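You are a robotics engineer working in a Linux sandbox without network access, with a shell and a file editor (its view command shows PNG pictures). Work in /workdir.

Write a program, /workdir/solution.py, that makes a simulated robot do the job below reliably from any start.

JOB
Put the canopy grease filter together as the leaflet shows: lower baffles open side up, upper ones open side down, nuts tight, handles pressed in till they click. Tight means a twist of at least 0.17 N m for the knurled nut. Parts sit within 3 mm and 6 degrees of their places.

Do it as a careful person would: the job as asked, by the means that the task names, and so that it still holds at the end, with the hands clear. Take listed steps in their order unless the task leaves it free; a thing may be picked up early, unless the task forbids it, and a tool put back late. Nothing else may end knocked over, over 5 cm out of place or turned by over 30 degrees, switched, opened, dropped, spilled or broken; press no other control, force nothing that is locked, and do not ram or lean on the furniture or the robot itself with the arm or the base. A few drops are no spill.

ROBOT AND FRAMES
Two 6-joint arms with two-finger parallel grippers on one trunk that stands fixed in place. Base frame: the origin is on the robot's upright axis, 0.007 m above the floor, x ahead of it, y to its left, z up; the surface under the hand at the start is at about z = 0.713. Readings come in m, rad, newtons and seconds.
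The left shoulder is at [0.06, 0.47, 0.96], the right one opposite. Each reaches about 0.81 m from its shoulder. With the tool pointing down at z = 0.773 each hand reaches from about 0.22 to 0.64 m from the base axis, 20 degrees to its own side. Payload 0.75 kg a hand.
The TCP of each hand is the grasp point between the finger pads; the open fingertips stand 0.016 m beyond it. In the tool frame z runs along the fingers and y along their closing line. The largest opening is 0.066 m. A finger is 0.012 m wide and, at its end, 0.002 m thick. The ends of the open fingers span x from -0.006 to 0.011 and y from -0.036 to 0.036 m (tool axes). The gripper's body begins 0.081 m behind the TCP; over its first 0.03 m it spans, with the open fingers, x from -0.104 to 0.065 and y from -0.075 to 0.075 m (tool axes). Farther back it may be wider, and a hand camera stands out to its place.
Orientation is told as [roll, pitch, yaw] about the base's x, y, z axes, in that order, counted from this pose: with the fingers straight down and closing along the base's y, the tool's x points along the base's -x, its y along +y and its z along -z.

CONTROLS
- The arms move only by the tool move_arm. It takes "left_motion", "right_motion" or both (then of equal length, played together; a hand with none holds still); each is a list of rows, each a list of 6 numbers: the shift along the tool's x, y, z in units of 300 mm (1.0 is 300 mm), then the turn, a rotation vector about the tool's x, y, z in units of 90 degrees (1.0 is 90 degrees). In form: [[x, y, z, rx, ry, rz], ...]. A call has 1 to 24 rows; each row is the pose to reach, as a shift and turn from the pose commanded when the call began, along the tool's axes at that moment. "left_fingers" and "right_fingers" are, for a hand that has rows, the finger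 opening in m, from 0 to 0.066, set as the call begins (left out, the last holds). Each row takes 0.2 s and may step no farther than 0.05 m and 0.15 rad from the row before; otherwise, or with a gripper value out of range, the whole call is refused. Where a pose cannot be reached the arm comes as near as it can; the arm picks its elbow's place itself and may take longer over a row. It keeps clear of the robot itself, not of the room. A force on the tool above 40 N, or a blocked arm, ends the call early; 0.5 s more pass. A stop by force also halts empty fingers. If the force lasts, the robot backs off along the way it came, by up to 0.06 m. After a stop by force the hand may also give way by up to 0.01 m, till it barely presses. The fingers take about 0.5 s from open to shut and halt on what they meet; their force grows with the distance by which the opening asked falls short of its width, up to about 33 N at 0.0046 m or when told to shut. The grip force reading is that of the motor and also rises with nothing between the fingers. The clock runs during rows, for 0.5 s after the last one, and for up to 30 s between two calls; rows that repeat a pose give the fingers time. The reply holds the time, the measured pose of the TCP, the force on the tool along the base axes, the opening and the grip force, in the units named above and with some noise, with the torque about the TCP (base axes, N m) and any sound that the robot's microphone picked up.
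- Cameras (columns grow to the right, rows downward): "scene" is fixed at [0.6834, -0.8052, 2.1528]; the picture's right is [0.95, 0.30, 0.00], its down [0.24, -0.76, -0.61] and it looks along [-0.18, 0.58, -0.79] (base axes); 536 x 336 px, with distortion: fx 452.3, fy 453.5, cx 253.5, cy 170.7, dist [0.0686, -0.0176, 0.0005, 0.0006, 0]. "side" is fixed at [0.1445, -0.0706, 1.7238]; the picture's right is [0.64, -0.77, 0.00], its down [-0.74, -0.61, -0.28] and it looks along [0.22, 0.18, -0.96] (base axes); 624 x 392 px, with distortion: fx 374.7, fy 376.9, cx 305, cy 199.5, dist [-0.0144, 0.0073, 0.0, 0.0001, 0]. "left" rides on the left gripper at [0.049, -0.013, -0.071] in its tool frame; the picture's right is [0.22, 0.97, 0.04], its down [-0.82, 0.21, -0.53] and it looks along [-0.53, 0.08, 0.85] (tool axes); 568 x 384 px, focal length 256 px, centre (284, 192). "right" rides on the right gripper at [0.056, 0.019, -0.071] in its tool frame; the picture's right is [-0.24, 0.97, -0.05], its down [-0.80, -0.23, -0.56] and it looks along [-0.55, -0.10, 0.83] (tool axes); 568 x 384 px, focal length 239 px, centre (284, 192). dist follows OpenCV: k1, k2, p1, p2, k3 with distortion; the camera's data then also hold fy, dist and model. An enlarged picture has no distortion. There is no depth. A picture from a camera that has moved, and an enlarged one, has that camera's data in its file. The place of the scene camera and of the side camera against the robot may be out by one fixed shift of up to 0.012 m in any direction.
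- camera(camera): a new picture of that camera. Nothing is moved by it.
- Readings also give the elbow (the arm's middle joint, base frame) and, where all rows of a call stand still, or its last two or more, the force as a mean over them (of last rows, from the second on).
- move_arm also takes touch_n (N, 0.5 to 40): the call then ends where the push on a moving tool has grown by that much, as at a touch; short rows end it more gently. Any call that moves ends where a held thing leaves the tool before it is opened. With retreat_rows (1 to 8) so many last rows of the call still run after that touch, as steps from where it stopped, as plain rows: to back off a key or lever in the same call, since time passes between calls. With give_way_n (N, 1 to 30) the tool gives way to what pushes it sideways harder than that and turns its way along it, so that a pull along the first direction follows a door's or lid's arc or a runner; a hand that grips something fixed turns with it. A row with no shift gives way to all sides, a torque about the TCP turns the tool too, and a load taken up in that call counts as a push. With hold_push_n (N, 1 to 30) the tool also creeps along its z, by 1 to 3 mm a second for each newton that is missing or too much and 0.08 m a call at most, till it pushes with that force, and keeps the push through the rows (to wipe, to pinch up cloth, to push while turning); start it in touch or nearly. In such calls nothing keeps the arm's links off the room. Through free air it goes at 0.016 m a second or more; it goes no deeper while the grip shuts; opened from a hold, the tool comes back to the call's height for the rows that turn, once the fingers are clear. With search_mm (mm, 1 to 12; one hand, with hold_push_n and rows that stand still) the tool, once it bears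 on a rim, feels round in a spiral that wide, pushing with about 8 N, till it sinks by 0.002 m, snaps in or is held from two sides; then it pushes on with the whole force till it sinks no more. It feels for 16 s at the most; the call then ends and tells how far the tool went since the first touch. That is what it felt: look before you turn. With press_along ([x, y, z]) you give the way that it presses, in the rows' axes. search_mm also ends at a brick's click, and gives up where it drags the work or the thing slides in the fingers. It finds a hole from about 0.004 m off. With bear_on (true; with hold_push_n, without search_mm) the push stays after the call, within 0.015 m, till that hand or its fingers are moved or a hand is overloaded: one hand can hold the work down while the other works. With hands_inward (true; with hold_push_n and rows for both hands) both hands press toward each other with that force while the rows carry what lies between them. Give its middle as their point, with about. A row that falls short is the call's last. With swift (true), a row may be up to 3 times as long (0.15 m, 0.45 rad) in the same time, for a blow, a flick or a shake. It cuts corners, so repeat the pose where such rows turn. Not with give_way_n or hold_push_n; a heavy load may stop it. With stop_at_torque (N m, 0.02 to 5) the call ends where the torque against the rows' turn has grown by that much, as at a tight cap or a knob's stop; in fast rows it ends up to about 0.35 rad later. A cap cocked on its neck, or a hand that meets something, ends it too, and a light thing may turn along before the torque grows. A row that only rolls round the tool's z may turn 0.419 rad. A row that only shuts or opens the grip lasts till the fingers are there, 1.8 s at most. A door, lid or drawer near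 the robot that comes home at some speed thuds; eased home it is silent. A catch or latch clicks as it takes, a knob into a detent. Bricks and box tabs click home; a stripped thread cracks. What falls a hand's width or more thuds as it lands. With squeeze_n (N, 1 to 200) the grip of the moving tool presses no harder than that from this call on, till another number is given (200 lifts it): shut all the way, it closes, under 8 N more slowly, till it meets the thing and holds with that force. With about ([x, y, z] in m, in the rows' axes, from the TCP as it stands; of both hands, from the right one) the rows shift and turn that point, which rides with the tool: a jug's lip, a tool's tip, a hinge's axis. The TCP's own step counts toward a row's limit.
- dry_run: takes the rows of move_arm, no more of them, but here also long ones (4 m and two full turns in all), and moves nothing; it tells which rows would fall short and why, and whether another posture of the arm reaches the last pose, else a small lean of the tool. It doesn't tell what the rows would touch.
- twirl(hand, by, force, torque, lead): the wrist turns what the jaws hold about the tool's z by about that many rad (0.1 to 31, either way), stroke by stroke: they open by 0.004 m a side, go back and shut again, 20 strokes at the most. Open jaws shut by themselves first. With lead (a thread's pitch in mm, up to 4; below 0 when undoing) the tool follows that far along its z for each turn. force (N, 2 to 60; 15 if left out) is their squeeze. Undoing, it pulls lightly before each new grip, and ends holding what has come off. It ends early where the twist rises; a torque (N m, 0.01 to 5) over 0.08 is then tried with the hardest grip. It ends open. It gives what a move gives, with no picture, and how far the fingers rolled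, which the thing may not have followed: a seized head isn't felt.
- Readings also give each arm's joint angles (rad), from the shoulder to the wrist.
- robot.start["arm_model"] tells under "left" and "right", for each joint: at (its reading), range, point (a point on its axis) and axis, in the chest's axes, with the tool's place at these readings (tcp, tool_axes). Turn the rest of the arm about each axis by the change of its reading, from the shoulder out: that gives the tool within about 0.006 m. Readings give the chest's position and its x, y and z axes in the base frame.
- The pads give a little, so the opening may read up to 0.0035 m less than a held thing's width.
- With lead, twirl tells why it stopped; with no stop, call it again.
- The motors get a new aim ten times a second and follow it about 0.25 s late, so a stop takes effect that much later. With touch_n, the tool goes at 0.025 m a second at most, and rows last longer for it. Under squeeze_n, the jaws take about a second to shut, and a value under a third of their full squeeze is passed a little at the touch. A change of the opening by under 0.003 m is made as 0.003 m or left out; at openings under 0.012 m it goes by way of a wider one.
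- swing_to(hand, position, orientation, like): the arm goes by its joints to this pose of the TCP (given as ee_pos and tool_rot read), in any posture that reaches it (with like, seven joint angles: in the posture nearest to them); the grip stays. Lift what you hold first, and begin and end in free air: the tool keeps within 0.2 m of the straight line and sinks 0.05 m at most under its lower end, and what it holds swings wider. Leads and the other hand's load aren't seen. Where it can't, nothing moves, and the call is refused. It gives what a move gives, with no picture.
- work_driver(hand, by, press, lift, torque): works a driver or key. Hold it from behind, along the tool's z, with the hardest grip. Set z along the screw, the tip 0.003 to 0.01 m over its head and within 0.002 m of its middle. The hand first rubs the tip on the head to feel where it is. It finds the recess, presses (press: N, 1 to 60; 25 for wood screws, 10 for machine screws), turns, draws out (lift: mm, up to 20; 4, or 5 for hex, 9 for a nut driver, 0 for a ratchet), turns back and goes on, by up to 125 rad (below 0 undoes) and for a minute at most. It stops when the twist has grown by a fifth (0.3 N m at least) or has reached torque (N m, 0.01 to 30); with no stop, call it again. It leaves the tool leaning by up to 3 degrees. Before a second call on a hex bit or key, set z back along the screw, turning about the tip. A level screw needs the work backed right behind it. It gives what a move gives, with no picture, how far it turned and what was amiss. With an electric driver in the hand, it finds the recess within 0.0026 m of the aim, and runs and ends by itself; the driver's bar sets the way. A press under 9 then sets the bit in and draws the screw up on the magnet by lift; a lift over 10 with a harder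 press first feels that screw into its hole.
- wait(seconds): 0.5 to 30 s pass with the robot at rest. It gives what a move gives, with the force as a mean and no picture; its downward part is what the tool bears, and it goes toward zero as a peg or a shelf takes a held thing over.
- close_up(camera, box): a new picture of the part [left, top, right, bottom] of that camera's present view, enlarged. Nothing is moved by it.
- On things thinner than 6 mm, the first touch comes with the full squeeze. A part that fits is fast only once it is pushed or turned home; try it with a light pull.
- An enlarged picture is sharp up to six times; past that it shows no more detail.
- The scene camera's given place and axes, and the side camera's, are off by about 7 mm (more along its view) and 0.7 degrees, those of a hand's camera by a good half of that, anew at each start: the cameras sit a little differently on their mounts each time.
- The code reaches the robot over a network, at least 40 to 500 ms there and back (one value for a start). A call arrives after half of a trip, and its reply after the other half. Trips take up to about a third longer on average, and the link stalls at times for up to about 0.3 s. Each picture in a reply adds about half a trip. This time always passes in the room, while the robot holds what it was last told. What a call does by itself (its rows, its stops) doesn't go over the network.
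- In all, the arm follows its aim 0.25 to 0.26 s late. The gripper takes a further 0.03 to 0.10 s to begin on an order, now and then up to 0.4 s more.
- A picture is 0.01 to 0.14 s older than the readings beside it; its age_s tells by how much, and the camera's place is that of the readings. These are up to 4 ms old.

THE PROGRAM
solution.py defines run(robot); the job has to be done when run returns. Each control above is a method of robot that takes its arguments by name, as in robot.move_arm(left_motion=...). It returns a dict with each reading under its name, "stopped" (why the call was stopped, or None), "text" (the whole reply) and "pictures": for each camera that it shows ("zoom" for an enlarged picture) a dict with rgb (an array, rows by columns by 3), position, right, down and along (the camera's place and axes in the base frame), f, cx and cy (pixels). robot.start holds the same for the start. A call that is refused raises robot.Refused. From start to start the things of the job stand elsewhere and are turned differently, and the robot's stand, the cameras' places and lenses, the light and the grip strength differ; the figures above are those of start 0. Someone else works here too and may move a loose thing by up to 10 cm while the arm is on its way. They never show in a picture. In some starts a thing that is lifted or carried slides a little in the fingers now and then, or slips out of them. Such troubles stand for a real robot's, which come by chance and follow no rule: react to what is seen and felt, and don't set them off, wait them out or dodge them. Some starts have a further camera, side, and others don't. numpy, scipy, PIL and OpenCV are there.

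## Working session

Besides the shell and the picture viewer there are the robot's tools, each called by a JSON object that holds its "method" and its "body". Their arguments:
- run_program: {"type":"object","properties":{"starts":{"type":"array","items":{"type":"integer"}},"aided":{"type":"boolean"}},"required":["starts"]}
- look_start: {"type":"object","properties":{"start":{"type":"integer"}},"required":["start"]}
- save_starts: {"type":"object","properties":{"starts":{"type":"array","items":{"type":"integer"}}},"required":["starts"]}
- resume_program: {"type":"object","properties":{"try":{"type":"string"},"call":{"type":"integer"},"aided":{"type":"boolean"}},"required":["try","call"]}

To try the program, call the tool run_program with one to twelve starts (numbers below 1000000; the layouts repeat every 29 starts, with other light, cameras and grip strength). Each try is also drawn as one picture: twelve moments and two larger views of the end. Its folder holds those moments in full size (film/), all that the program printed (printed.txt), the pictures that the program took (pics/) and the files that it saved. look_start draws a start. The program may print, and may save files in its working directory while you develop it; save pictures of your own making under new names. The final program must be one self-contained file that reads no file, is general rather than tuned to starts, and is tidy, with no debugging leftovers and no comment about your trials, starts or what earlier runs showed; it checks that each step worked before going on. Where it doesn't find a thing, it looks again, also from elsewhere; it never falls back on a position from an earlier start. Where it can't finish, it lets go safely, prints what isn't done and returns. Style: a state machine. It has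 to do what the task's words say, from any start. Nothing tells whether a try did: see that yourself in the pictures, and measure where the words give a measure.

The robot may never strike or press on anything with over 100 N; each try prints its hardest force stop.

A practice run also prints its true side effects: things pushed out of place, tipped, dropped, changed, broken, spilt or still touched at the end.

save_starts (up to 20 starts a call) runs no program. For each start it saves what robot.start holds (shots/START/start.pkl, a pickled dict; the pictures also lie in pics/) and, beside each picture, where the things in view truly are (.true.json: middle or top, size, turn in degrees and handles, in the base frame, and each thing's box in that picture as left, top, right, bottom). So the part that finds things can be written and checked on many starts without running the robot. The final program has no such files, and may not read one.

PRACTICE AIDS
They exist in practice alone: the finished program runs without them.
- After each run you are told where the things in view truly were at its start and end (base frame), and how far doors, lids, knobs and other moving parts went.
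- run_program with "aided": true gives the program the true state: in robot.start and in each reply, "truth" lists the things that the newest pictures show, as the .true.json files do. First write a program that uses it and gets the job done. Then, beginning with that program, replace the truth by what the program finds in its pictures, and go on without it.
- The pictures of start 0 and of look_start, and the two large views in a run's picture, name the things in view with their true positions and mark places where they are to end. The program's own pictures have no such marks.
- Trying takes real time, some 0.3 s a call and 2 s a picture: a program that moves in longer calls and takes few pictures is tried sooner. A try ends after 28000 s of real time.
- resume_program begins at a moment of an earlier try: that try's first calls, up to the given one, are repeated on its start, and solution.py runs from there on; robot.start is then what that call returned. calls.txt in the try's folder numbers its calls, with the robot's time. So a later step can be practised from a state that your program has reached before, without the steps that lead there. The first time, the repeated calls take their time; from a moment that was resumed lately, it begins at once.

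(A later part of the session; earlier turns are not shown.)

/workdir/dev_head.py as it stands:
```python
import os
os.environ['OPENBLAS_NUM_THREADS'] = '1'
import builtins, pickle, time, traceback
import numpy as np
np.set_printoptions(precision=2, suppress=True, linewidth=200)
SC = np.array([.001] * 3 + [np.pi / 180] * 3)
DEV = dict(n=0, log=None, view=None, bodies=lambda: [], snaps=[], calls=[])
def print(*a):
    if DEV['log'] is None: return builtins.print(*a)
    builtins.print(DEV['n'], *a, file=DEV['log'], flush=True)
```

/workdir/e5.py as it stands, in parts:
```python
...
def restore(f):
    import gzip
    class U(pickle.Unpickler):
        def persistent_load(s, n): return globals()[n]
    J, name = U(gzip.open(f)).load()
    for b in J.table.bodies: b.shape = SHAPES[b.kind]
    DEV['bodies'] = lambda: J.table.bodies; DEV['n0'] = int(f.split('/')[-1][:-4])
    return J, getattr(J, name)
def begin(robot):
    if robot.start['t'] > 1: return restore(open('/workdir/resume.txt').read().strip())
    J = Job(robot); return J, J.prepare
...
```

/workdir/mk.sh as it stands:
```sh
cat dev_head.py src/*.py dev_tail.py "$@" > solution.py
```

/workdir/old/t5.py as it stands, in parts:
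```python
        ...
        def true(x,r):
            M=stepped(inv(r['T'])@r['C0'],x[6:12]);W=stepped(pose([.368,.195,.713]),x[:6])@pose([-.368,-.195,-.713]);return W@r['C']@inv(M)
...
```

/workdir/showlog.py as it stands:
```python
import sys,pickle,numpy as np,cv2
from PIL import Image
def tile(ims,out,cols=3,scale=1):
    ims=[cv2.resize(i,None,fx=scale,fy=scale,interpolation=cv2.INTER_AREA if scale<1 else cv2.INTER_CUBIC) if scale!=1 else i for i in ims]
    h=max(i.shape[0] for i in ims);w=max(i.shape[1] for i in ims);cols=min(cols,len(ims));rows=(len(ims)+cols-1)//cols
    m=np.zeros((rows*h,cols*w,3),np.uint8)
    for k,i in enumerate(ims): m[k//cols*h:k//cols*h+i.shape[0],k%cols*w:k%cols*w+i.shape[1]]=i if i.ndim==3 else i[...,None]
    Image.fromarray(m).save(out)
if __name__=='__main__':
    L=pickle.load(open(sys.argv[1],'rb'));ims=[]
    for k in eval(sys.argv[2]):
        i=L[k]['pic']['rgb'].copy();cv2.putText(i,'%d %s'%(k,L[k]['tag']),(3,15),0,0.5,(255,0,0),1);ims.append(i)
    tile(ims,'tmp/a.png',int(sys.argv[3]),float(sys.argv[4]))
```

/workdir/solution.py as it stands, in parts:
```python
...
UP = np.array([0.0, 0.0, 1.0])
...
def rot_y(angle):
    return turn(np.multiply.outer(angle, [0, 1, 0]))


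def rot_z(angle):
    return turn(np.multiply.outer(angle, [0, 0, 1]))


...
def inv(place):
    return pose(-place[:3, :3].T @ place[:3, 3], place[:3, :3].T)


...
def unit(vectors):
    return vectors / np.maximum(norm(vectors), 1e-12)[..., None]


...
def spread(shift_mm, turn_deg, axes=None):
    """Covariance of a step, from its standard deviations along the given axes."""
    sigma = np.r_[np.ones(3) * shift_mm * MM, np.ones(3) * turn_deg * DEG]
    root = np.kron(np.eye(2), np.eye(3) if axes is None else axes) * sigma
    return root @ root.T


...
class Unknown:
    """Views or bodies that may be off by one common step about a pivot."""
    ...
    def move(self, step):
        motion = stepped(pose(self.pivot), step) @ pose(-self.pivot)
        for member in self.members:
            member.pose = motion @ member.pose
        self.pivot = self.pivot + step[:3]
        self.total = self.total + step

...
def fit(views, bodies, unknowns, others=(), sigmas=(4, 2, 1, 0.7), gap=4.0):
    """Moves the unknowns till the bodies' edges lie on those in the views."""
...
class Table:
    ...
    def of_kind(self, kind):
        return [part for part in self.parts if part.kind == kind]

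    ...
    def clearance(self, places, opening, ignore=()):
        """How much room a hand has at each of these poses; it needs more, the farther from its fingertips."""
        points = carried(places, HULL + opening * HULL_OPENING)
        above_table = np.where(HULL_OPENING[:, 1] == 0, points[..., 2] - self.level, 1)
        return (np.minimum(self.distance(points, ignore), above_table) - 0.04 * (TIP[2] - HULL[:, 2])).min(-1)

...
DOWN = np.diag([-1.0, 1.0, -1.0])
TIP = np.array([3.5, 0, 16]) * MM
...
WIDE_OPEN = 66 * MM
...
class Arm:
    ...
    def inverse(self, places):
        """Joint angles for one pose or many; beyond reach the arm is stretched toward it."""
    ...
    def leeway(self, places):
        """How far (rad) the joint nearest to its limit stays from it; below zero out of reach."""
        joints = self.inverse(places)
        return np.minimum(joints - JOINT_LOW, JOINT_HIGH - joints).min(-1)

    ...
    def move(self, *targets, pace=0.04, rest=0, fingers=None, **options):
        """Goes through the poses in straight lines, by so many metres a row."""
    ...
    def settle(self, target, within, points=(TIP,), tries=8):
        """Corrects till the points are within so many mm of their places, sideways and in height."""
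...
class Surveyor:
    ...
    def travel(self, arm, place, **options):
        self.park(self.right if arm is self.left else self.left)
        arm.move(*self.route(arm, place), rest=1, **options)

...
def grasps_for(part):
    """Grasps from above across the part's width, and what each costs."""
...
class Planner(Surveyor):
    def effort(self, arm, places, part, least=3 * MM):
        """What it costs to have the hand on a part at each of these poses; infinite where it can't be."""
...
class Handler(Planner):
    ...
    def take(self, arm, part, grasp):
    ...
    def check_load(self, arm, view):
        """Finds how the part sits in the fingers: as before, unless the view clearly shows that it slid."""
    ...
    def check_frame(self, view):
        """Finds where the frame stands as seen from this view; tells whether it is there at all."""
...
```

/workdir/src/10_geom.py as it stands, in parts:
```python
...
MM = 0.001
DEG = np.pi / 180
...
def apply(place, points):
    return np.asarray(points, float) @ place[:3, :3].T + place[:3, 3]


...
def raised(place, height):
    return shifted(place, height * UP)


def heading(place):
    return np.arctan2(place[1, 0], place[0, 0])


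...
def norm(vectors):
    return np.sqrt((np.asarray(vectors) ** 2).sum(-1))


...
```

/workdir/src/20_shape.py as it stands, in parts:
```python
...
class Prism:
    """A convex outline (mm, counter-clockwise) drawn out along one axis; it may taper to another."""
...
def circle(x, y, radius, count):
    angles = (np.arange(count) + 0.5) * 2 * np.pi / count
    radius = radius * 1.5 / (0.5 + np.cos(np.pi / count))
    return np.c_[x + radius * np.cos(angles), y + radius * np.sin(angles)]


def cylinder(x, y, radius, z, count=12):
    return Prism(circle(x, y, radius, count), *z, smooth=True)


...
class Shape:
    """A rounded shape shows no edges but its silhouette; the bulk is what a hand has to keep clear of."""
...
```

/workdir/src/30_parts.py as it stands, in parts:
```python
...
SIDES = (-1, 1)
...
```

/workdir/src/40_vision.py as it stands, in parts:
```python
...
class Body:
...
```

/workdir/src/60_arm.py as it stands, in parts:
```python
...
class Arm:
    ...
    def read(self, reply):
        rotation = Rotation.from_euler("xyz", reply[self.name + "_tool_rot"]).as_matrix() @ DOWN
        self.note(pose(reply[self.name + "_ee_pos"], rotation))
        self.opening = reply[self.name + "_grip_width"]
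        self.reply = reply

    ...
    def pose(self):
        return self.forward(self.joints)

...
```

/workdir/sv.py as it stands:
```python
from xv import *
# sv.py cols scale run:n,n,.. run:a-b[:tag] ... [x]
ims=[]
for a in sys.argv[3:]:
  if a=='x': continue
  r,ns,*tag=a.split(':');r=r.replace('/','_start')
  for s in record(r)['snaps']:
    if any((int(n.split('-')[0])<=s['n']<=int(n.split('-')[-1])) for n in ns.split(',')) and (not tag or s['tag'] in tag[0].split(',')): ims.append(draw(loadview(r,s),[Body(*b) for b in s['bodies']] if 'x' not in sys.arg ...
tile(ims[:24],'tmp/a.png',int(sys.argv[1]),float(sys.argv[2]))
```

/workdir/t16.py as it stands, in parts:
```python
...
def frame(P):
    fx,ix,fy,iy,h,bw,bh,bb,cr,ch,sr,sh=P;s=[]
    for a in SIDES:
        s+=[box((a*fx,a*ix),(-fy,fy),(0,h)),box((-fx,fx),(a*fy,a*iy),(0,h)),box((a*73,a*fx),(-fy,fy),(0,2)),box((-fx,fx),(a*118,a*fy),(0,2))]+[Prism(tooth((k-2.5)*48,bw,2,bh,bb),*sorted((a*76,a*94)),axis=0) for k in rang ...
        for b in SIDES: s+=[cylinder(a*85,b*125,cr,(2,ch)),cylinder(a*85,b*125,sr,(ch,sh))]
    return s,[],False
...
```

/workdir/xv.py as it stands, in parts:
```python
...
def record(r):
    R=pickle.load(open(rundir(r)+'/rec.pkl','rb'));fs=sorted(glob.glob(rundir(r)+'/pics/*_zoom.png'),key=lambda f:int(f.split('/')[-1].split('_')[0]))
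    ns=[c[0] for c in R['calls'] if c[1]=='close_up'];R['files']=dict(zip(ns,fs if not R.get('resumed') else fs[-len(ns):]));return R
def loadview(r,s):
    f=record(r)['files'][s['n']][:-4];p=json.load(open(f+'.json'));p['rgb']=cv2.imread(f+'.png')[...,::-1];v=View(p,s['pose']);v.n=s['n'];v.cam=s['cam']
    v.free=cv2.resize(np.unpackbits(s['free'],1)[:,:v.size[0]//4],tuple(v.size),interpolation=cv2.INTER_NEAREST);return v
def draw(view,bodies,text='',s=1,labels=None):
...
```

```bash
cd /workdir && cat > xck.py <<'E'
from xv import *
exec(open('e5.py').read().split('def begin')[0])
def brief(J):
    T=J.table
    print('level',T.level,'frame',T.frame.pose[:3,3],heading(T.frame.pose)/DEG)
    for b in T.parts: print(b.kind,b.middle/MM,round(heading(b.pose)/DEG),b.upright,'reach',[round(norm((b.middle-a.shoulder)[:2]),3) for a in J.arms])
    for a in SIDES:
        for b in SIDES:
            p=apply(T.frame.pose,np.array([a*85,b*125,49])*MM);print('stud',p/MM,[round(norm((p-x.shoulder)[:2]),3) for x in J.arms])
if __name__=='__main__':
    J,s=restore(sys.argv[1]);brief(J)
E
python xck.py runs/015_start10/ck/552.pkl
```

```text
Traceback (most recent call last):
  File "/workdir/xck.py", line 11, in <module>
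    J,s=restore(sys.argv[1]);brief(J)
        ~~~~~~~^^^^^^^^^^^^^
  File "<string>", line 18, in restore
  File "<string>", line 17, in persistent_load
KeyError: 'Proxy'
```

View /workdir/runs/015_start10/film.png

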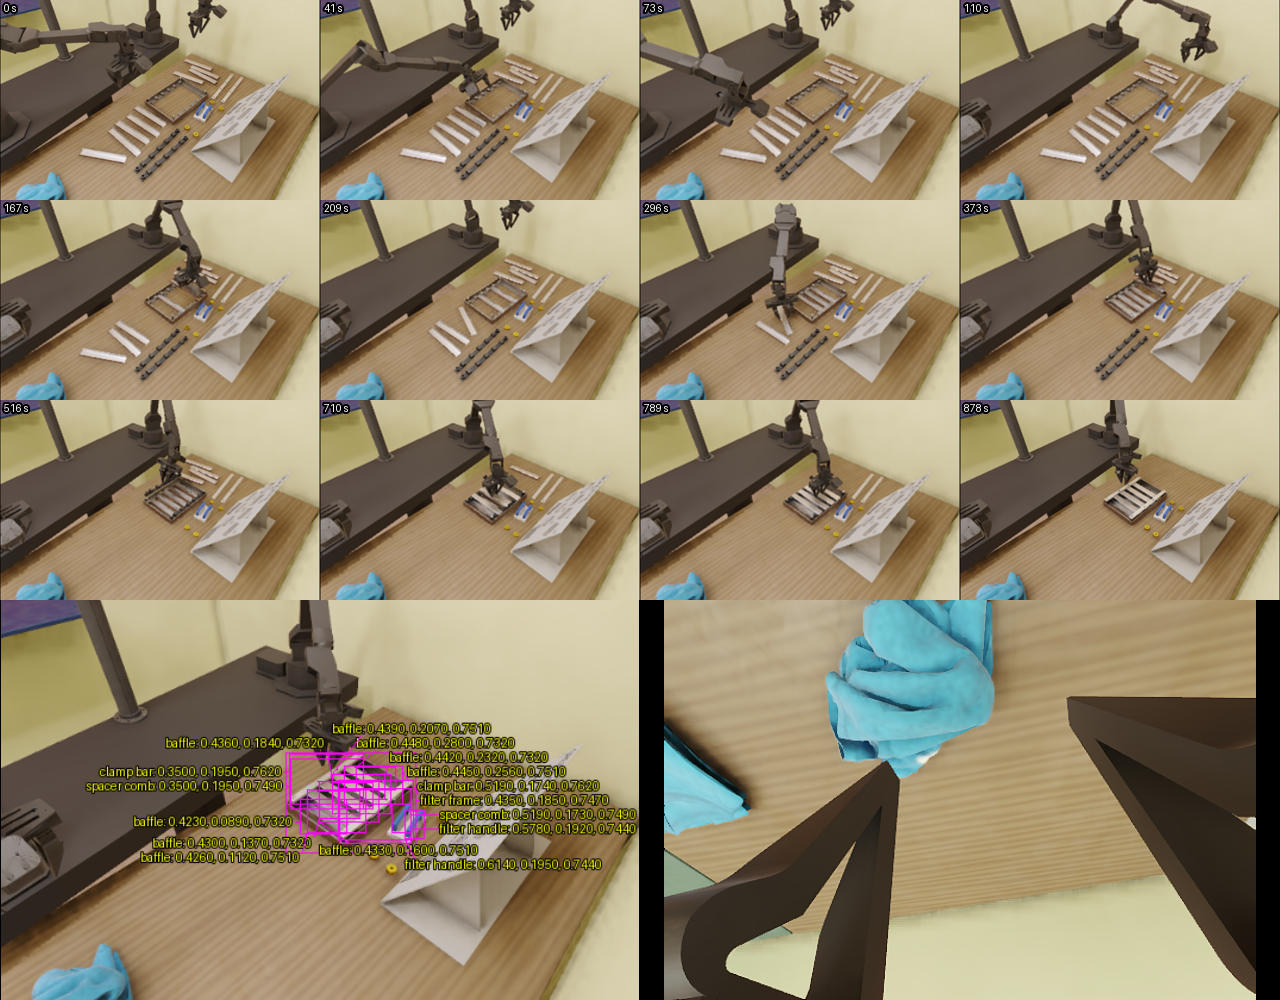

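```bash
cd /workdir && sed -i "s|^exec(open('e5.py')|class Proxy: pass\nexec(open('e5.py')|" xck.py && python xck.py runs/015_start10/ck/552.pkl; ls shots | head -30; cat shots/0/pics/000_side.true.json | python -c "
import json,sys
d=json.load(sys.stdin)
for t in (d if isinstance(d,list) else d.get('things',d)): print(str(t)[:230])" | awk 'NR<=4 || /handle|nut|bar|comb/' | head -14
```

```text
level 0.7232321973678019 frame [0.44 0.18 0.72] -7.798495750151934
block [597.19 189.62 728.39] -86 True reach [np.float64(0.606), np.float64(0.851)]
handle [615.66 190.78 744.09] 93 True reach [np.float64(0.622), np.float64(0.863)]
handle [579.75 188.59 744.15] -87 True reach [np.float64(0.591), np.float64(0.839)]
nut [581.72  57.9  729.4 ] -62 True reach [np.float64(0.665), np.float64(0.742)]
nut [598.15 282.23 729.21] 20 True reach [np.float64(0.57), np.float64(0.925)]
nut [654.79 267.25 729.35] 172 True reach [np.float64(0.628), np.float64(0.947)]
nut [633.87  46.53 729.43] 172 True reach [np.float64(0.713), np.float64(0.772)]
stud [333.73  69.46 773.85] [np.float64(0.485), np.float64(0.605)]
stud [367.65 317.14 773.17] [np.float64(0.344), np.float64(0.845)]
stud [502.16  46.39 774.27] [np.float64(0.612), np.float64(0.68)]
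stud [536.08 294.08 773.6 ] [np.float64(0.508), np.float64(0.9)]
0
1
10
11
12
13
14
15
16
17
18
19
2
29
290005
3
30
31
32
33
34
35
36
37
38
4
5
58
580006
59cat: shots/0/pics/000_side.true.json: No such file or directory
Traceback (most recent call last):
  File "<string>", line 3, in <module>
    d=json.load(sys.stdin)
json.decoder.JSONDecodeError: Expecting value: line 1 column 1 (char 0)
```

```bash
cd /workdir && python - <<'E'
s=open('e5.py').read()
open('e0.py','w').write(s.split('def main')[0])
open('e5.py','w').write('def main'+s.split('def main')[1])
E
sed -i "s/e5.py/e0.py/" xck.py
echo 'cat dev_head.py src/*.py dev_tail.py e0.py "$@" > solution.py' > mk.sh
cat > e6.py <<'E'
def st(arm, t=''):
    r = arm.reply; n = arm.name
    print(t, 'tip', apply(inv(DEV['J'].table.frame.pose) @ arm.pose, [0, 0, .016]) / MM, 'F', r[n + '_ft_force'], 'T', r[n + '_wrist_torque'], 'w', r[n + '_grip_width'], r[n + '_grip_force'], 'roll', round(arm.readings[5], 2))
def main(robot):
    J, state = begin(robot); T = J.table; arm = J.left; frame = T.frame; DEV['J'] = J
    stud = np.array([-85, 125, 49]) * MM
    S = apply(frame.pose, stud)
    # low views of the stack
    for sx, sy, yaw, pit in ((-1, 1, 0, -25), (-1, -1, 0, -25), (1, 1, 180, -25), (1, 1, 90, -25), (-1, 1, 90, -25)):
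        P = apply(frame.pose, np.array([85 * sx, 125 * sy, 35]) * MM)
        R = frame.pose[:3, :3] @ rot_z(yaw * DEG) @ DOWN @ rot_y(pit * DEG)
        cam = pose(rotation=R) @ arm.mount
        look = cam[:3, 2] - 0.25 * cam[:3, 1]
        place = pose(P - 0.21 * unit(look) - cam[:3, 3], R)
        print('view', arm.leeway(place), T.clearance(place, WIDE_OPEN))
        if arm.leeway(place) > 0 and T.clearance(place, WIDE_OPEN) > 0.008:
            J.travel(arm, place, fingers=WIDE_OPEN); DEV['tag'] = 'low'; arm.look(); arm.look(P, 4)
    nut = min(T.of_kind('nut'), key=lambda n: norm(n.middle - arm.shoulder))
    grasps, cost = grasps_for(nut)
    grasps = grasps[cost == 0] @ pose([TIP[0], 0, 0])
    e = J.effort(arm, nut.pose @ grasps, nut) + 0.1 * np.abs(arm.inverse(nut.pose @ grasps)[:, 5])
    J.take(arm, nut, grasps[e.argmin()]); st(arm)
    DEV['tag'] = 'nut'; J.check_load(arm, arm.look(nut.middle, 4)); print('nut in tool', inv(arm.grasp)[:3, 2:].T / [[DEG], [MM]])
    def over(h):
        opts = np.array([pose(apply(frame.pose, stud) + h * UP, rot_z(a)) @ arm.grasp for a in np.arange(0, 6.28, 0.05)])
        return opts[np.abs(arm.inverse(opts)[:, 5] + 2.0).argmin()]
    J.travel(arm, over(25 * MM)); arm.settle(over(25 * MM), (1, 2))
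    v = arm.look(); J.check_frame(v)
    v = arm.look(apply(frame.pose, stud), 3); J.check_load(arm, v)
    u = Unknown(T.assembly, spread([1, 1, .3], [.1, .1, .3])); fit([v], [frame], [u], T.bodies); print(u.total / SC)
    arm.move(over(3 * MM), pace=.006, rest=1); arm.settle(over(3 * MM), (.4, 1)); st(arm); print(DEV['settle'], apply(inv(frame.pose), nut.pose[:3, 3]) / MM)
    arm.look(nut.middle, 3)
    for h in (1, -1, -3, -5):
        arm.move(over(h * MM), pace=.002, rest=2); st(arm, h); print(apply(inv(frame.pose), nut.pose[:3, 3]) / MM)
    arm.look(nut.middle, 3)
    for k in range(6):
        r = robot.twirl(hand='left', by=6.28 if k < 2 else 15, force=15, torque=0.2, lead=1.0); arm.read(r); st(arm, 'twirl'); print(r['t'], [l for l in r['text'].split('\n') if not l.startswith(('left_', 'right_', 'chest'))], [k for k in r if not k.startswith(('left_', 'right_'))])
        DEV['tag'] = 'tw'; arm.look(arm.tip, 3)
E
sh mk.sh e6.py; echo /workdir/runs/015_start10/ck/552.pkl > resume.txt
```

```text
(no output)
```

{"method": "resume_program", "body": {"try": "015_start10", "call": 552}}

```text
start 10: the program ran to its end; ended at 1074 s after 50 calls; force stops 0; side effects: gf frame is still touched; gf bar2 is still touched; picture: runs/016_start10/film.png
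truly, at the start (base frame, m): 
truly, at the end (base frame, m): filter frame middle [0.44, 0.181, 0.747], turned -99.0 degrees; baffle middle [0.434, 0.133, 0.732], turned -98.0 degrees; baffle middle [0.448, 0.228, 0.732], turned 81.0 degrees; baffle middle [0.455, 0.276, 0.732], turned -99.0 degrees; baffle middle [0.426, 0.085, 0.732], turned -99.0 degrees; baffle middle [0.441, 0.18, 0.732], turned 81.0 degrees; baffle middle [0.451, 0.251, 0.751], turned 81.0 degrees; baffle middle [0.437, 0.156, 0.751], turned 81.0 degrees; baffle middle [0.444, 0.204, 0.751], turned 81.0 degrees; baffle middle [0.43, 0.109, 0.751], turned 81.0 degrees; spacer comb middle [0.523, 0.168, 0.749], turned -99.0 degrees; clamp bar middle [0.524, 0.168, 0.762], turned -98.0 degrees; spacer comb middle [0.356, 0.193, 0.749], turned -98.0 degrees; clamp bar middle [0.356, 0.193, 0.762], turned -98.0 degrees; filter handle middle [0.578, 0.192, 0.744], turned 94.0 degrees; filter handle middle [0.614, 0.195, 0.744], turned 94.0 degrees
calls 50 real 359 cpu 1
```

```bash
cd /workdir && cut -c1-420 runs/016_start10/log.txt; ls runs/016_start10/pics | wc -l;  python sv.py 4 0.7 016/10:0-60
```

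```text
0 view 0.32439773804609495 0.015760000000000003
3 view 0.7147242081590662 0.015760000000000003
6 view -0.16248953205152683 0.015760000000000003
6 view 0.3135373173140461 0.015760000000000003
9 view 0.6332613439709487 0.015760000000000003
14 confirm nut 0.86 [-0.71  1.17  0.07  0.    0.02 -0.04]
19 take left nut room 15.8 (1, array([1.17, 1.98])) (1, array([0.85, 0.28])) w 22.8 33.0 [ 1.24 -1.12 -0.47 -0.27 -0.18  0.34]
21 load [0.82 0.79] 120 [ 1.   -0.92 -0.15  0.08 -0.05  0.  ]
21  tip [146.24 123.51  27.32] F [11.4, -3.9, -4.1] T [0.05, 0.22, -0.03] w 0.0228 32.5 roll 0.12
22 load [0.69 0.63] 167 [ 0.01 -0.02  0.13  0.26 -0.11  0.01]
22 nut in tool [[ -0.41  -0.52 -57.29]
 [  0.31   0.03  18.34]]
25 frame 0.67 1058 [-0.19  0.81 -0.56  0.22 -0.11 -0.26]
26 load [0.73 0.67] 147 [ 0.04 -0.05 -0.16 -0.01  0.1   0.01]
26 [ 0.6  -0.22  0.02 -0.03  0.05 -0.06]
32  tip [-84.87 124.67  54.01] F [2.2, -4.8, -3.7] T [-0.04, 0.0, -0.03] w 0.0224 33.6 roll -1.97
32 (5, array([0.6 , 0.48])) [-84.86 124.42  51.5 ]
34 1 tip [-84.88 124.68  54.01] F [0.4, -3.9, 2.4] T [-0.02, 0.19, 0.01] w 0.0224 33.0 roll -1.98
34 [-84.86 124.43  51.5 ]
35 -1 tip [-84.76 124.79  53.92] F [-1.8, -3.4, 13.6] T [0.06, 0.41, 0.05] w 0.0224 32.9 roll -1.98
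35 [-84.74 124.55  51.41]
36 -3 tip [-84.95 124.77  53.82] F [-8.3, -0.5, 16.6] T [-0.15, -0.04, -0.07] w 0.0224 32.7 roll -1.98
36 [-84.92 124.53  51.31]
37 -5 tip [-84.95 124.77  53.82] F [-5.6, 0.3, 18.8] T [0.05, 0.31, -0.03] w 0.0224 33.1 roll -1.98
37 [-84.92 124.53  51.31]
39   < twirl the twist at the wrist rose to the torque asked for []
39 twirl tip [-83.28 126.95  30.89] F [1.6, -0.6, -0.1] T [0.11, 0.13, 0.01] w 0.066 0.0 roll 1.84
39 999.8 ['t: 999.8', 'fingers rolled: 5.061', 'strokes: 5', 'stopped: the twist at the wrist rose to the torque asked for'] ['stopped', 'text', 't', 'chest position', 'chest axes', 'fingers rolled', 'strokes', 'pictures']
41   < twirl the grip shut on nothing []
41 twirl tip [-80.36 128.32  30.51] F [2.9, -0.6, 2.1] T [0.26, 0.21, 0.06] w 0.0168 32.8 roll 2.11
41 1016.5 ['t: 1016.5', 'fingers rolled: 0.122', 'strokes: 1', 'stopped: the grip shut on nothing'] ['stopped', 'text', 't', 'chest position', 'chest axes', 'fingers rolled', 'strokes', 'pictures']
43   < twirl the grip shut on nothing []
43 twirl tip [-79.92 129.22  27.86] F [2.4, -1.0, 6.4] T [0.13, 0.07, -0.11] w 0.0254 12.8 roll 0.92
43 1066.0 ['t: 1066.0', 'fingers rolled: 0.524', 'strokes: 1', 'stopped: the grip shut on nothing'] ['stopped', 'text', 't', 'chest position', 'chest axes', 'fingers rolled', 'strokes', 'pictures']
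45   < twirl the jaws are shut, and hold nothing []
45 twirl tip [-80.04 129.42  27.86] F [-0.1, 0.1, 5.2] T [-0.06, -0.02, -0.16] w 0.0248 17.5 roll 0.93
45 1068.5 ['t: 1068.5', 'fingers rolled: 0.0', 'strokes: 0', 'stopped: the jaws are shut, and hold nothing'] ['stopped', 'text', 't', 'chest position', 'chest axes', 'fingers rolled', 'strokes', 'pictures']
47   < twirl the jaws are shut, and hold nothing []
47 twirl tip [-80.04 129.52  27.96] F [1.2, -0.1, 4.1] T [-0.05, -0.01, -0.15] w 0.0248 17.0 roll 0.94
47 1070.8 ['t: 1070.8', 'fingers rolled: 0.0', 'strokes: 0', 'stopped: the jaws are shut, and hold nothing'] ['stopped', 'text', 't', 'chest position', 'chest axes', 'fingers rolled', 'strokes', 'pictures']
49   < twirl the jaws are shut, and hold nothing []
49 twirl tip [-80.18 129.61  27.96] F [2.5, -1.0, 1.0] T [0.06, 0.24, -0.1] w 0.0246 17.1 roll 0.94
49 1073.3 ['t: 1073.3', 'fingers rolled: 0.0', 'strokes: 0', 'stopped: the jaws are shut, and hold nothing'] ['stopped', 'text', 't', 'chest position', 'chest axes', 'fingers rolled', 'strokes', 'pictures']
42
```

View /workdir/tmp/a.png

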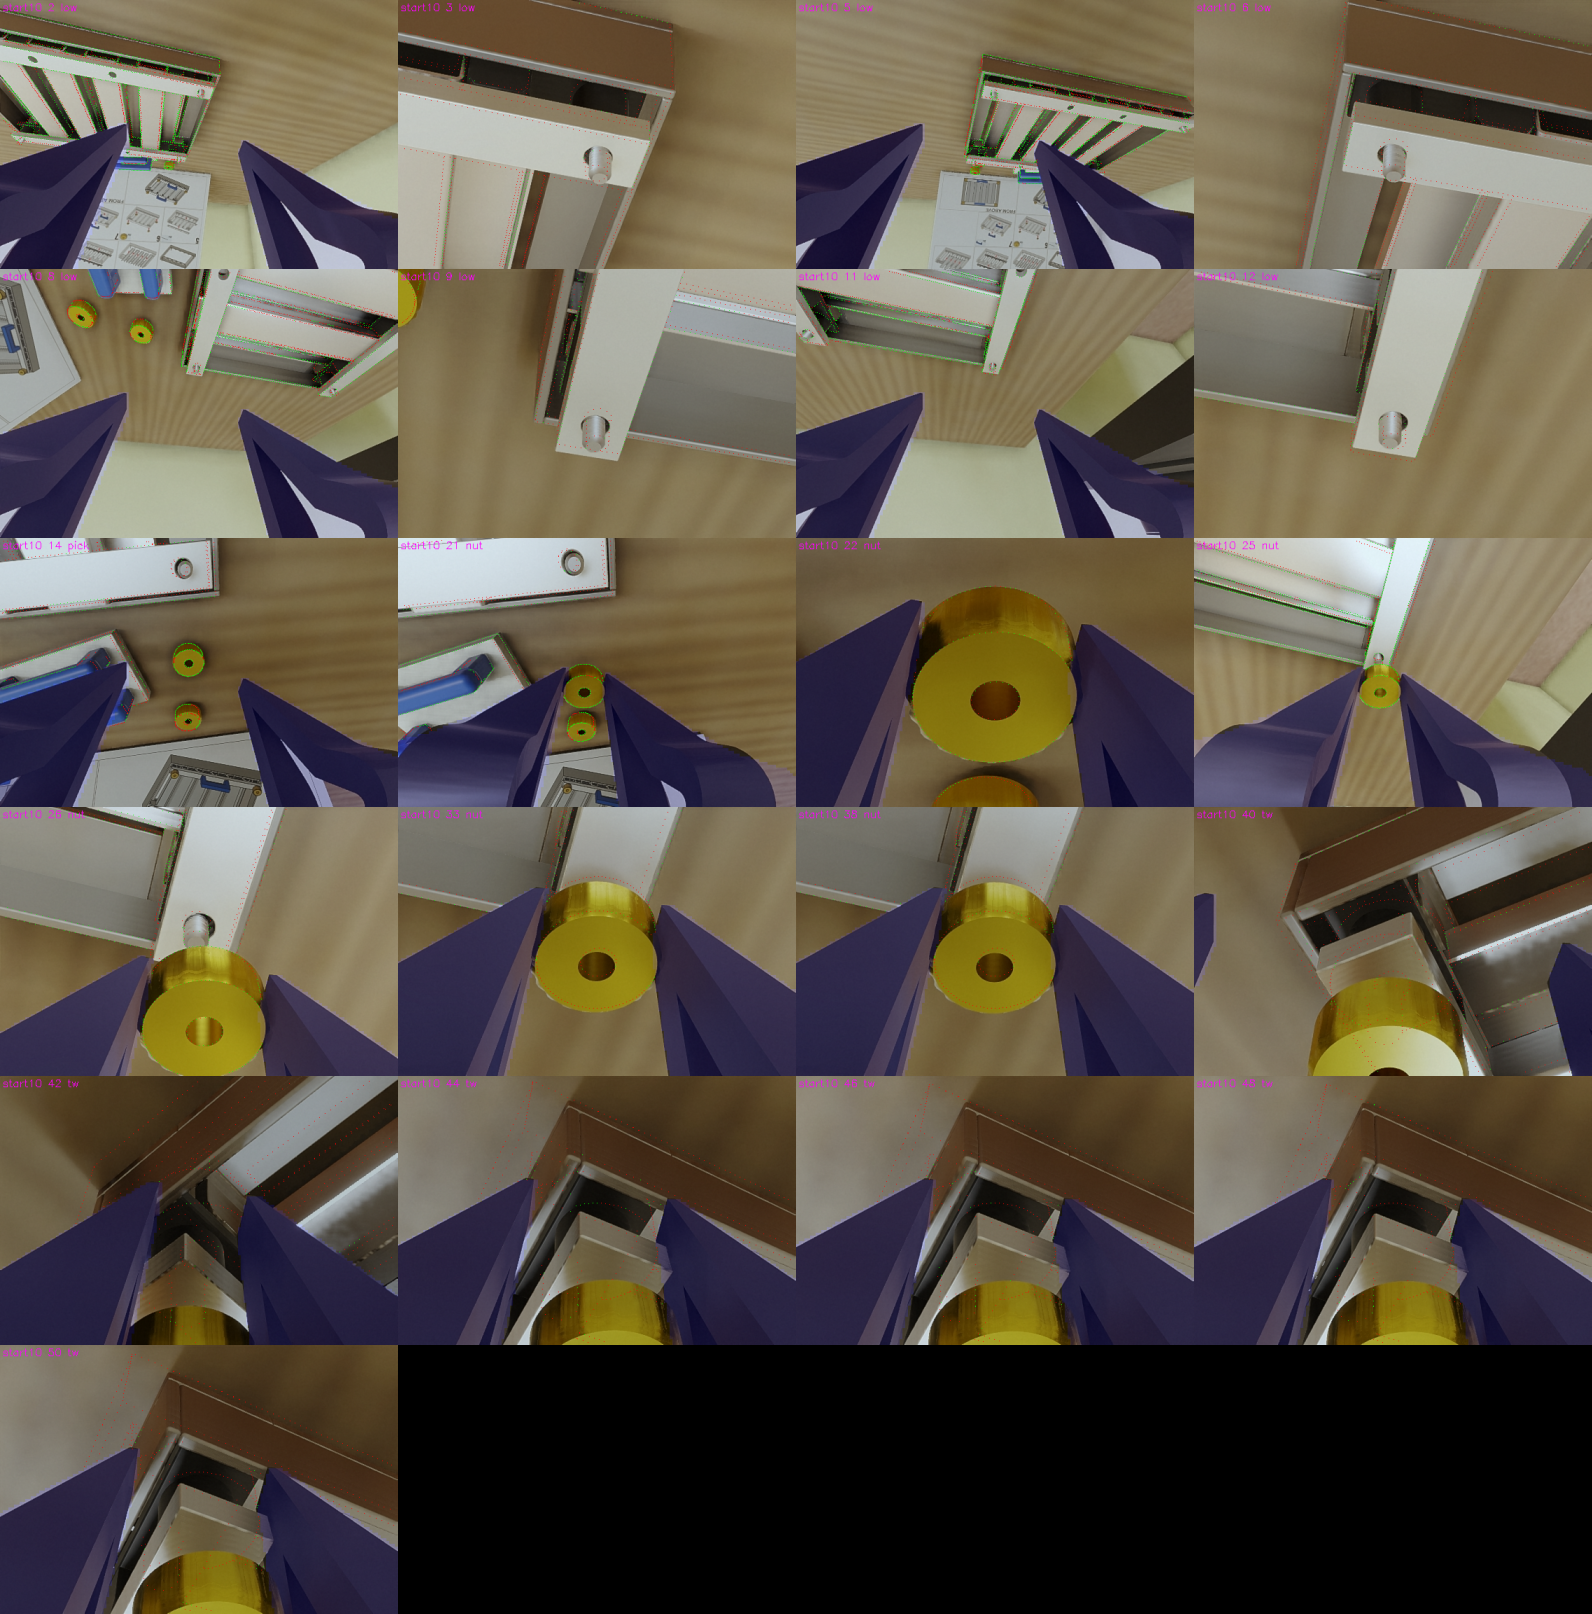

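```bash
cd /workdir && cat > t23.py <<'E'
from xv import *
r='016_start10';S={s['n']:s for s in record(r)['snaps']}
B=[Body(*b) for b in S[2]['bodies']];F=B[0]
walls=Body('w',F.pose,Shape([s for s in F.shape.solids if not (len(s.normals)==14 and s.bounds[1][2]>.04)]))
stud=Shape([cylinder(0,0,3,(-30,-0.8),24),Prism(circle(0,0,3,24),-0.8,0,smooth=True,taper=circle(0,0,2.2,24))],spacing=.5*MM)
studs=[Body('s',F.pose@pose(np.array([a*85,b*125,51.5])*MM),stud) for a,b in((-1,1),(-1,-1),(1,1))]
strips=[b for b in B if b.kind=='strip'];ups=[b for b in B if b.kind=='baffle' and not b.upright];combs=[b for b in B if b.kind=='comb']
for b in strips: b.pose=raised(b.pose,2*MM)
for b in ups: b.pose=raised(b.pose,1*MM)
V=[[loadview(r,S[n]),loadview(r,S[n+1])] for n in (2,5,8,11)]
U=[Unknown(v,spread(1.5,.4)) for v in V]+[Unknown(b,spread([.7,.7,2],.1)) for b in strips+ups+combs]+[Unknown(studs,spread([.01,.01,2],.001))]
bodies=[walls]+studs+strips+ups+combs
fit(sum(V,[]),bodies,U,B[1:],(8,6,4,3,2,1,1,.7))
for b in studs+strips+ups+combs: print(b.kind,apply(inv(F.pose),b.pose[:3,3])/MM)
tile([draw(v[1],bodies+[b for b in B if b.kind=='baffle' and b.upright]) for v in V],'tmp/a.png',2,1.3)
E
python t23.py
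```

```text
s [-85.01 125.01  49.35]
s [ -85.01 -124.99   49.35]
s [ 84.99 125.01  49.35]
strip [84.72 -0.07 35.89]
strip [-85.38  -0.86  36.28]
baffle [ 0.49 71.44 35.65]
baffle [ -0.58 -72.7   35.67]
baffle [ -0.82 -25.13  36.03]
baffle [-1.   23.01 36.43]
comb [84.13 -0.46 15.91]
comb [-85.7   -0.58  16.76]
```

View /workdir/tmp/a.png

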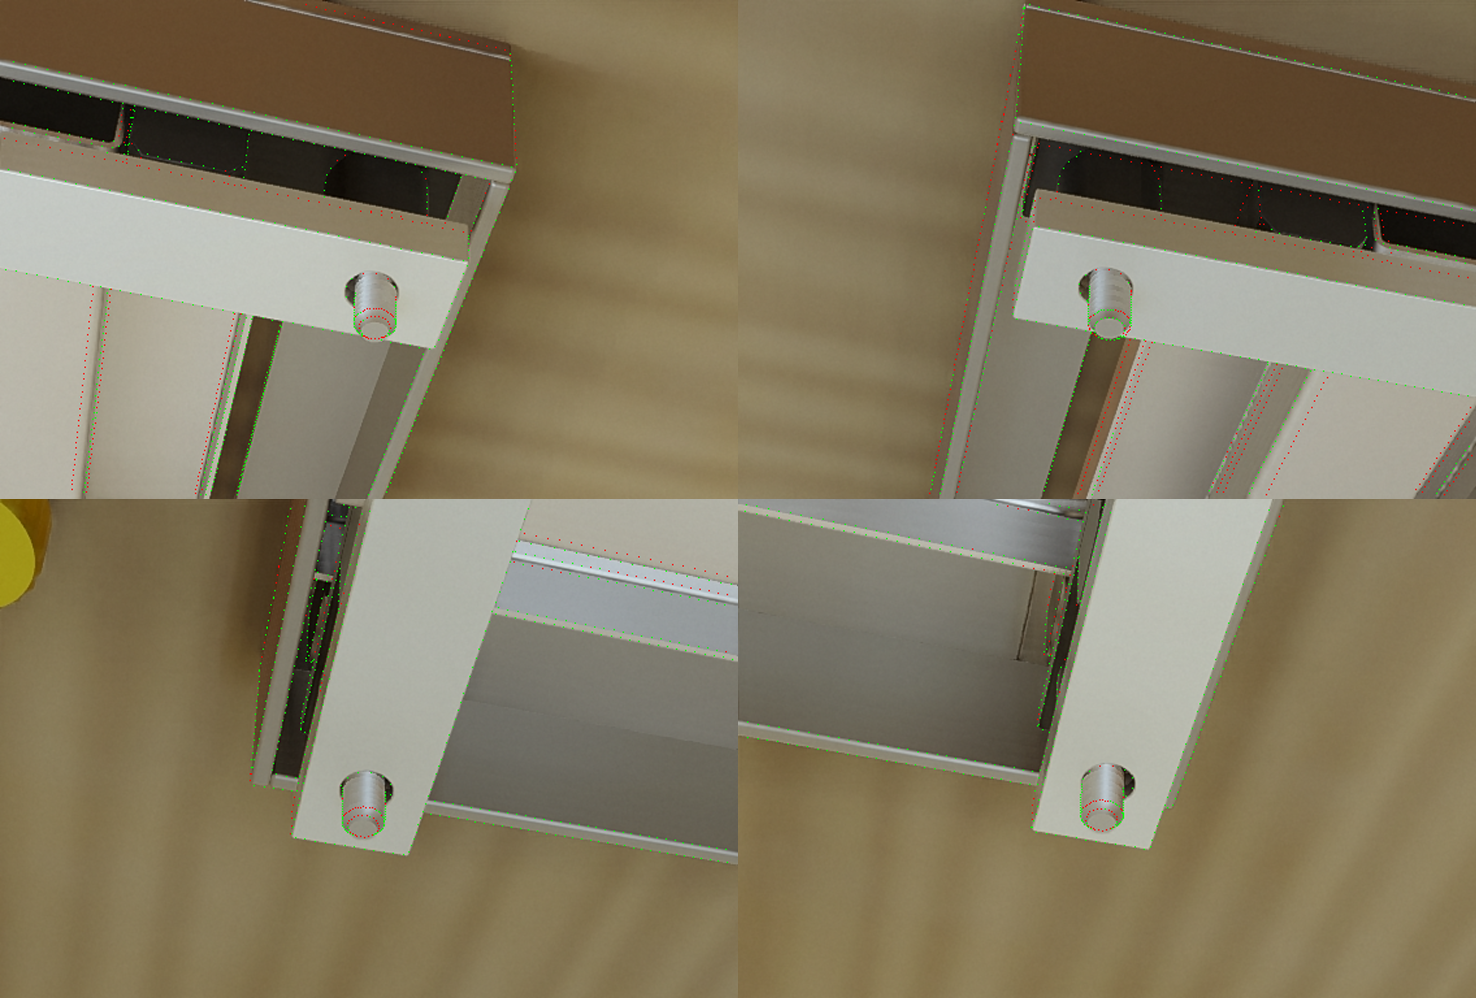

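```bash
cd /workdir && python - <<'E'
import glob,json
f=glob.glob('shots/0/**/*side*.true.json',recursive=True)+glob.glob('pics/*side*.true.json')
d=json.load(open(f[0]));d=d if isinstance(d,list) else d.get('things',d)
seen=set()
for t in d:
    n=t.get('name')
    if n not in seen: seen.add(n);print(str(t)[:200])
s=open('e6.py').read()
a=s.index("    # low views");b=s.index("    nut = min(")
s=s[:a]+s[b:]
a=s.index("    for h in (1, -1")
s=s[:a]+'''    for h in (1, -1):
        arm.move(over(h * MM), pace=.002, rest=2); st(arm, h)
    def roll(by, step=0.4, **kw):
        n = int(abs(by) / step) + 1
        r = robot.move_arm(left_motion=[[0, 0, 0, 0, 0, by * (k + 1) / n / (np.pi / 2)] for k in range(n)], **kw); arm.read(r); arm.sought = arm.sought + [0, 0, 0, 0, 0, by]
        st(arm, 'roll %.1f' % by); return r['stopped']
    arm.load = None
    for k in range(12):
        for j in range(2):
            stop = roll(min(2.85, 2.85 - arm.readings[5]), stop_at_torque=0.1)
            if stop: break
        DEV['tag'] = 'tw'; arm.look(arm.tip, 3)
        if stop: break
        arm.move(rest=2, fingers=0.034); st(arm, 'open')
        roll(-2.85); roll(-2.85)
        arm.move(rest=2, fingers=0); st(arm, 'shut')
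    for k in range(10):
        roll(0.04)
        if abs(arm.reply['left_wrist_torque'][2]) > 0.3: break
    arm.look(arm.tip, 3)
    arm.move(rest=2, fingers=0.034); st(arm, 'open')
    arm.sought = arm.readings; arm.move(raised(arm.pose, 0.05)); arm.look(apply(frame.pose, stud), 3)
'''
open('e6.py','w').write(s)
E
sh mk.sh e6.py
```

```text
Traceback (most recent call last):
  File "<stdin>", line 3, in <module>
IndexError: list index out of range
```

{"method": "resume_program", "body": {"try": "015_start10", "call": 552}}

```text
start 10: the program ran to its end; ended at 1338 s after 49 calls; force stops 0; side effects: none; picture: runs/017_start10/film.png
truly, at the start (base frame, m): 
truly, at the end (base frame, m): filter frame middle [0.45, 0.162, 0.747], turned -97.0 degrees; baffle middle [0.444, 0.114, 0.732], turned -97.0 degrees; baffle middle [0.457, 0.21, 0.732], turned 83.0 degrees; baffle middle [0.463, 0.257, 0.732], turned -97.0 degrees; baffle middle [0.438, 0.066, 0.732], turned -97.0 degrees; baffle middle [0.451, 0.162, 0.732], turned 83.0 degrees; baffle middle [0.459, 0.233, 0.751], turned 83.0 degrees; baffle middle [0.447, 0.138, 0.751], turned 83.0 degrees; baffle middle [0.453, 0.185, 0.751], turned 83.0 degrees; baffle middle [0.441, 0.091, 0.751], turned 83.0 degrees; spacer comb middle [0.533, 0.151, 0.749], turned -97.0 degrees; clamp bar middle [0.534, 0.152, 0.762], turned -97.0 degrees; spacer comb middle [0.365, 0.173, 0.749], turned -97.0 degrees; clamp bar middle [0.366, 0.172, 0.762], turned -97.0 degrees; filter handle middle [0.578, 0.192, 0.744], turned 94.0 degrees; filter handle middle [0.614, 0.195, 0.744], turned 94.0 degrees
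calls 49 real 771 cpu 1
```

```bash
cd /workdir && tail -n +18 runs/017_start10/log.txt | sed "s/\['stopped', 'text.*//" | grep -v '<' | cut -c1-200; python - <<'E'
import glob,json
f=glob.glob('**/*side*.true.json',recursive=True)
d=json.load(open(f[0]));d=d if isinstance(d,list) else d.get('things',d)
seen=set()
for t in d:
    n=t.get('name')
    if n not in seen: seen.add(n);print(str(t)[:200])
E
python - <<'E'
s=open('e6.py').read()
a=s.index("    # low views");b=s.index("    nut = min(")
s=s[:a]+s[b:]
a=s.index("    for h in (1, -1")
s=s[:a]+'''    for h in (1, -1):
        arm.move(over(h * MM), pace=.002, rest=2); st(arm, h)
    def roll(by, step=0.4, **kw):
        n = int(abs(by) / step) + 1
        r = robot.move_arm(left_motion=[[0, 0, 0, 0, 0, by * (k + 1) / n / (np.pi / 2)] for k in range(n)], **kw); arm.read(r); arm.sought = arm.sought + [0, 0, 0, 0, 0, by]
        st(arm, 'roll %.1f' % by); return r['stopped']
    arm.load = None
    for k in range(12):
        for j in range(2):
            stop = roll(min(2.85, 2.85 - arm.readings[5]), stop_at_torque=0.1)
            if stop: break
        DEV['tag'] = 'tw'; arm.look(arm.tip, 3)
        if stop: break
        arm.move(rest=2, fingers=0.034); st(arm, 'open')
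        roll(-2.85); roll(-2.85)
        arm.move(rest=2, fingers=0); st(arm, 'shut')
    for k in range(10):
        roll(0.04)
        if abs(arm.reply['left_wrist_torque'][2]) > 0.3: break
    arm.look(arm.tip, 3)
    arm.move(rest=2, fingers=0.034); st(arm, 'open')
    arm.sought = arm.readings; arm.move(raised(arm.pose, 0.05)); arm.look(apply(frame.pose, stud), 3)
'''
open('e6.py','w').write(s)
E
sh mk.sh e6.py
```

```text
33 1 tip [-84.68 124.68  54.67] F [4.6, -5.5, 2.4] T [0.04, 0.12, 0.05] w 0.0224 32.9 roll -1.98
33 [-84.76 124.84  52.24]
34 -1 tip [-84.71 124.87  53.77] F [1.4, -4.2, 10.3] T [0.07, 0.35, 0.05] w 0.0224 33.0 roll -1.98
34 [-84.79 125.03  51.33]
35 -3 tip [-84.6  124.98  53.67] F [-0.9, -3.6, 13.9] T [0.1, 0.3, 0.03] w 0.0224 32.7 roll -1.98
35 [-84.67 125.14  51.24]
36 -5 tip [-84.6  124.97  53.48] F [-2.4, -2.8, 19.4] T [0.09, 0.38, 0.04] w 0.0224 33.0 roll -1.98
36 [-84.67 125.13  51.04]
38 twirl tip [-86.25 118.89  47.45] F [2.1, -1.4, -0.8] T [-0.04, -0.19, -0.04] w 0.066 0.1 roll 1.13
38 960.9 ['t: 960.9', 'fingers rolled: 6.283', 'strokes: 3'] 
40 twirl tip [-85.52 121.44  45.21] F [-1.0, 0.4, 2.1] T [0.05, 0.05, -0.04] w 0.066 0.1 roll 2.71
40 1031.9 ['t: 1031.9', 'fingers rolled: 1.92', 'strokes: 5'] 
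42 twirl tip [-91.87 121.83  44.51] F [2.2, -2.2, -1.7] T [-0.06, -0.05, 0.0] w 0.066 0.1 roll 2.71
42 1096.9 ['t: 1096.9', 'fingers rolled: 9.425', 'strokes: 4'] 
44 twirl tip [-83.81 115.21  43.06] F [2.4, -0.4, 1.9] T [-0.03, -0.01, 0.06] w 0.0656 0.0 roll 2.68
44 1177.9 ['t: 1177.9', 'fingers rolled: 4.206', 'strokes: 4'] 
46 twirl tip [-83.76 108.94  37.66] F [6.0, -1.3, 3.0] T [0.06, 0.16, 0.01] w 0.0654 0.1 roll 2.66
46 1259.2 ['t: 1259.2', 'fingers rolled: 3.142', 'strokes: 4'] 
48 twirl tip [-71.96 111.38  39.96] F [0.7, 0.2, -0.1] T [0.01, 0.06, -0.01] w 0.0658 0.0 roll 0.49
48 1338.0 ['t: 1338.0', 'fingers rolled: 0.908', 'strokes: 2', 'stopped: the twist at the wrist rose to the torque asked for'] Traceback (most recent call last):
  File "<stdin>", line 3, in <module>
IndexError: list index out of range
```

{"method": "resume_program", "body": {"try": "015_start10", "call": 552}}

```text
start 10: the program ran to its end; ended at 996 s after 77 calls; force stops 0; side effects: none; picture: runs/018_start10/film.png
truly, at the start (base frame, m): 
truly, at the end (base frame, m): filter frame middle [0.433, 0.188, 0.747], turned -97.0 degrees; baffle middle [0.428, 0.14, 0.732], turned -97.0 degrees; baffle middle [0.439, 0.235, 0.732], turned 83.0 degrees; baffle middle [0.444, 0.283, 0.732], turned -97.0 degrees; baffle middle [0.422, 0.092, 0.732], turned -97.0 degrees; baffle middle [0.433, 0.187, 0.732], turned 83.0 degrees; baffle middle [0.442, 0.259, 0.751], turned 83.0 degrees; baffle middle [0.43, 0.163, 0.751], turned 83.0 degrees; baffle middle [0.436, 0.211, 0.751], turned 83.0 degrees; baffle middle [0.424, 0.115, 0.751], turned 83.0 degrees; spacer comb middle [0.516, 0.177, 0.749], turned -97.0 degrees; clamp bar middle [0.517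, 0.177, 0.762], turned -97.0 degrees; spacer comb middle [0.348, 0.198, 0.749], turned -97.0 degrees; clamp bar middle [0.348, 0.198, 0.762], turned -97.0 degrees; filter handle middle [0.578, 0.192, 0.744], turned 94.0 degrees; filter handle middle [0.614, 0.195, 0.744], turned 94.0 degrees
calls 77 real 247 cpu 1
```

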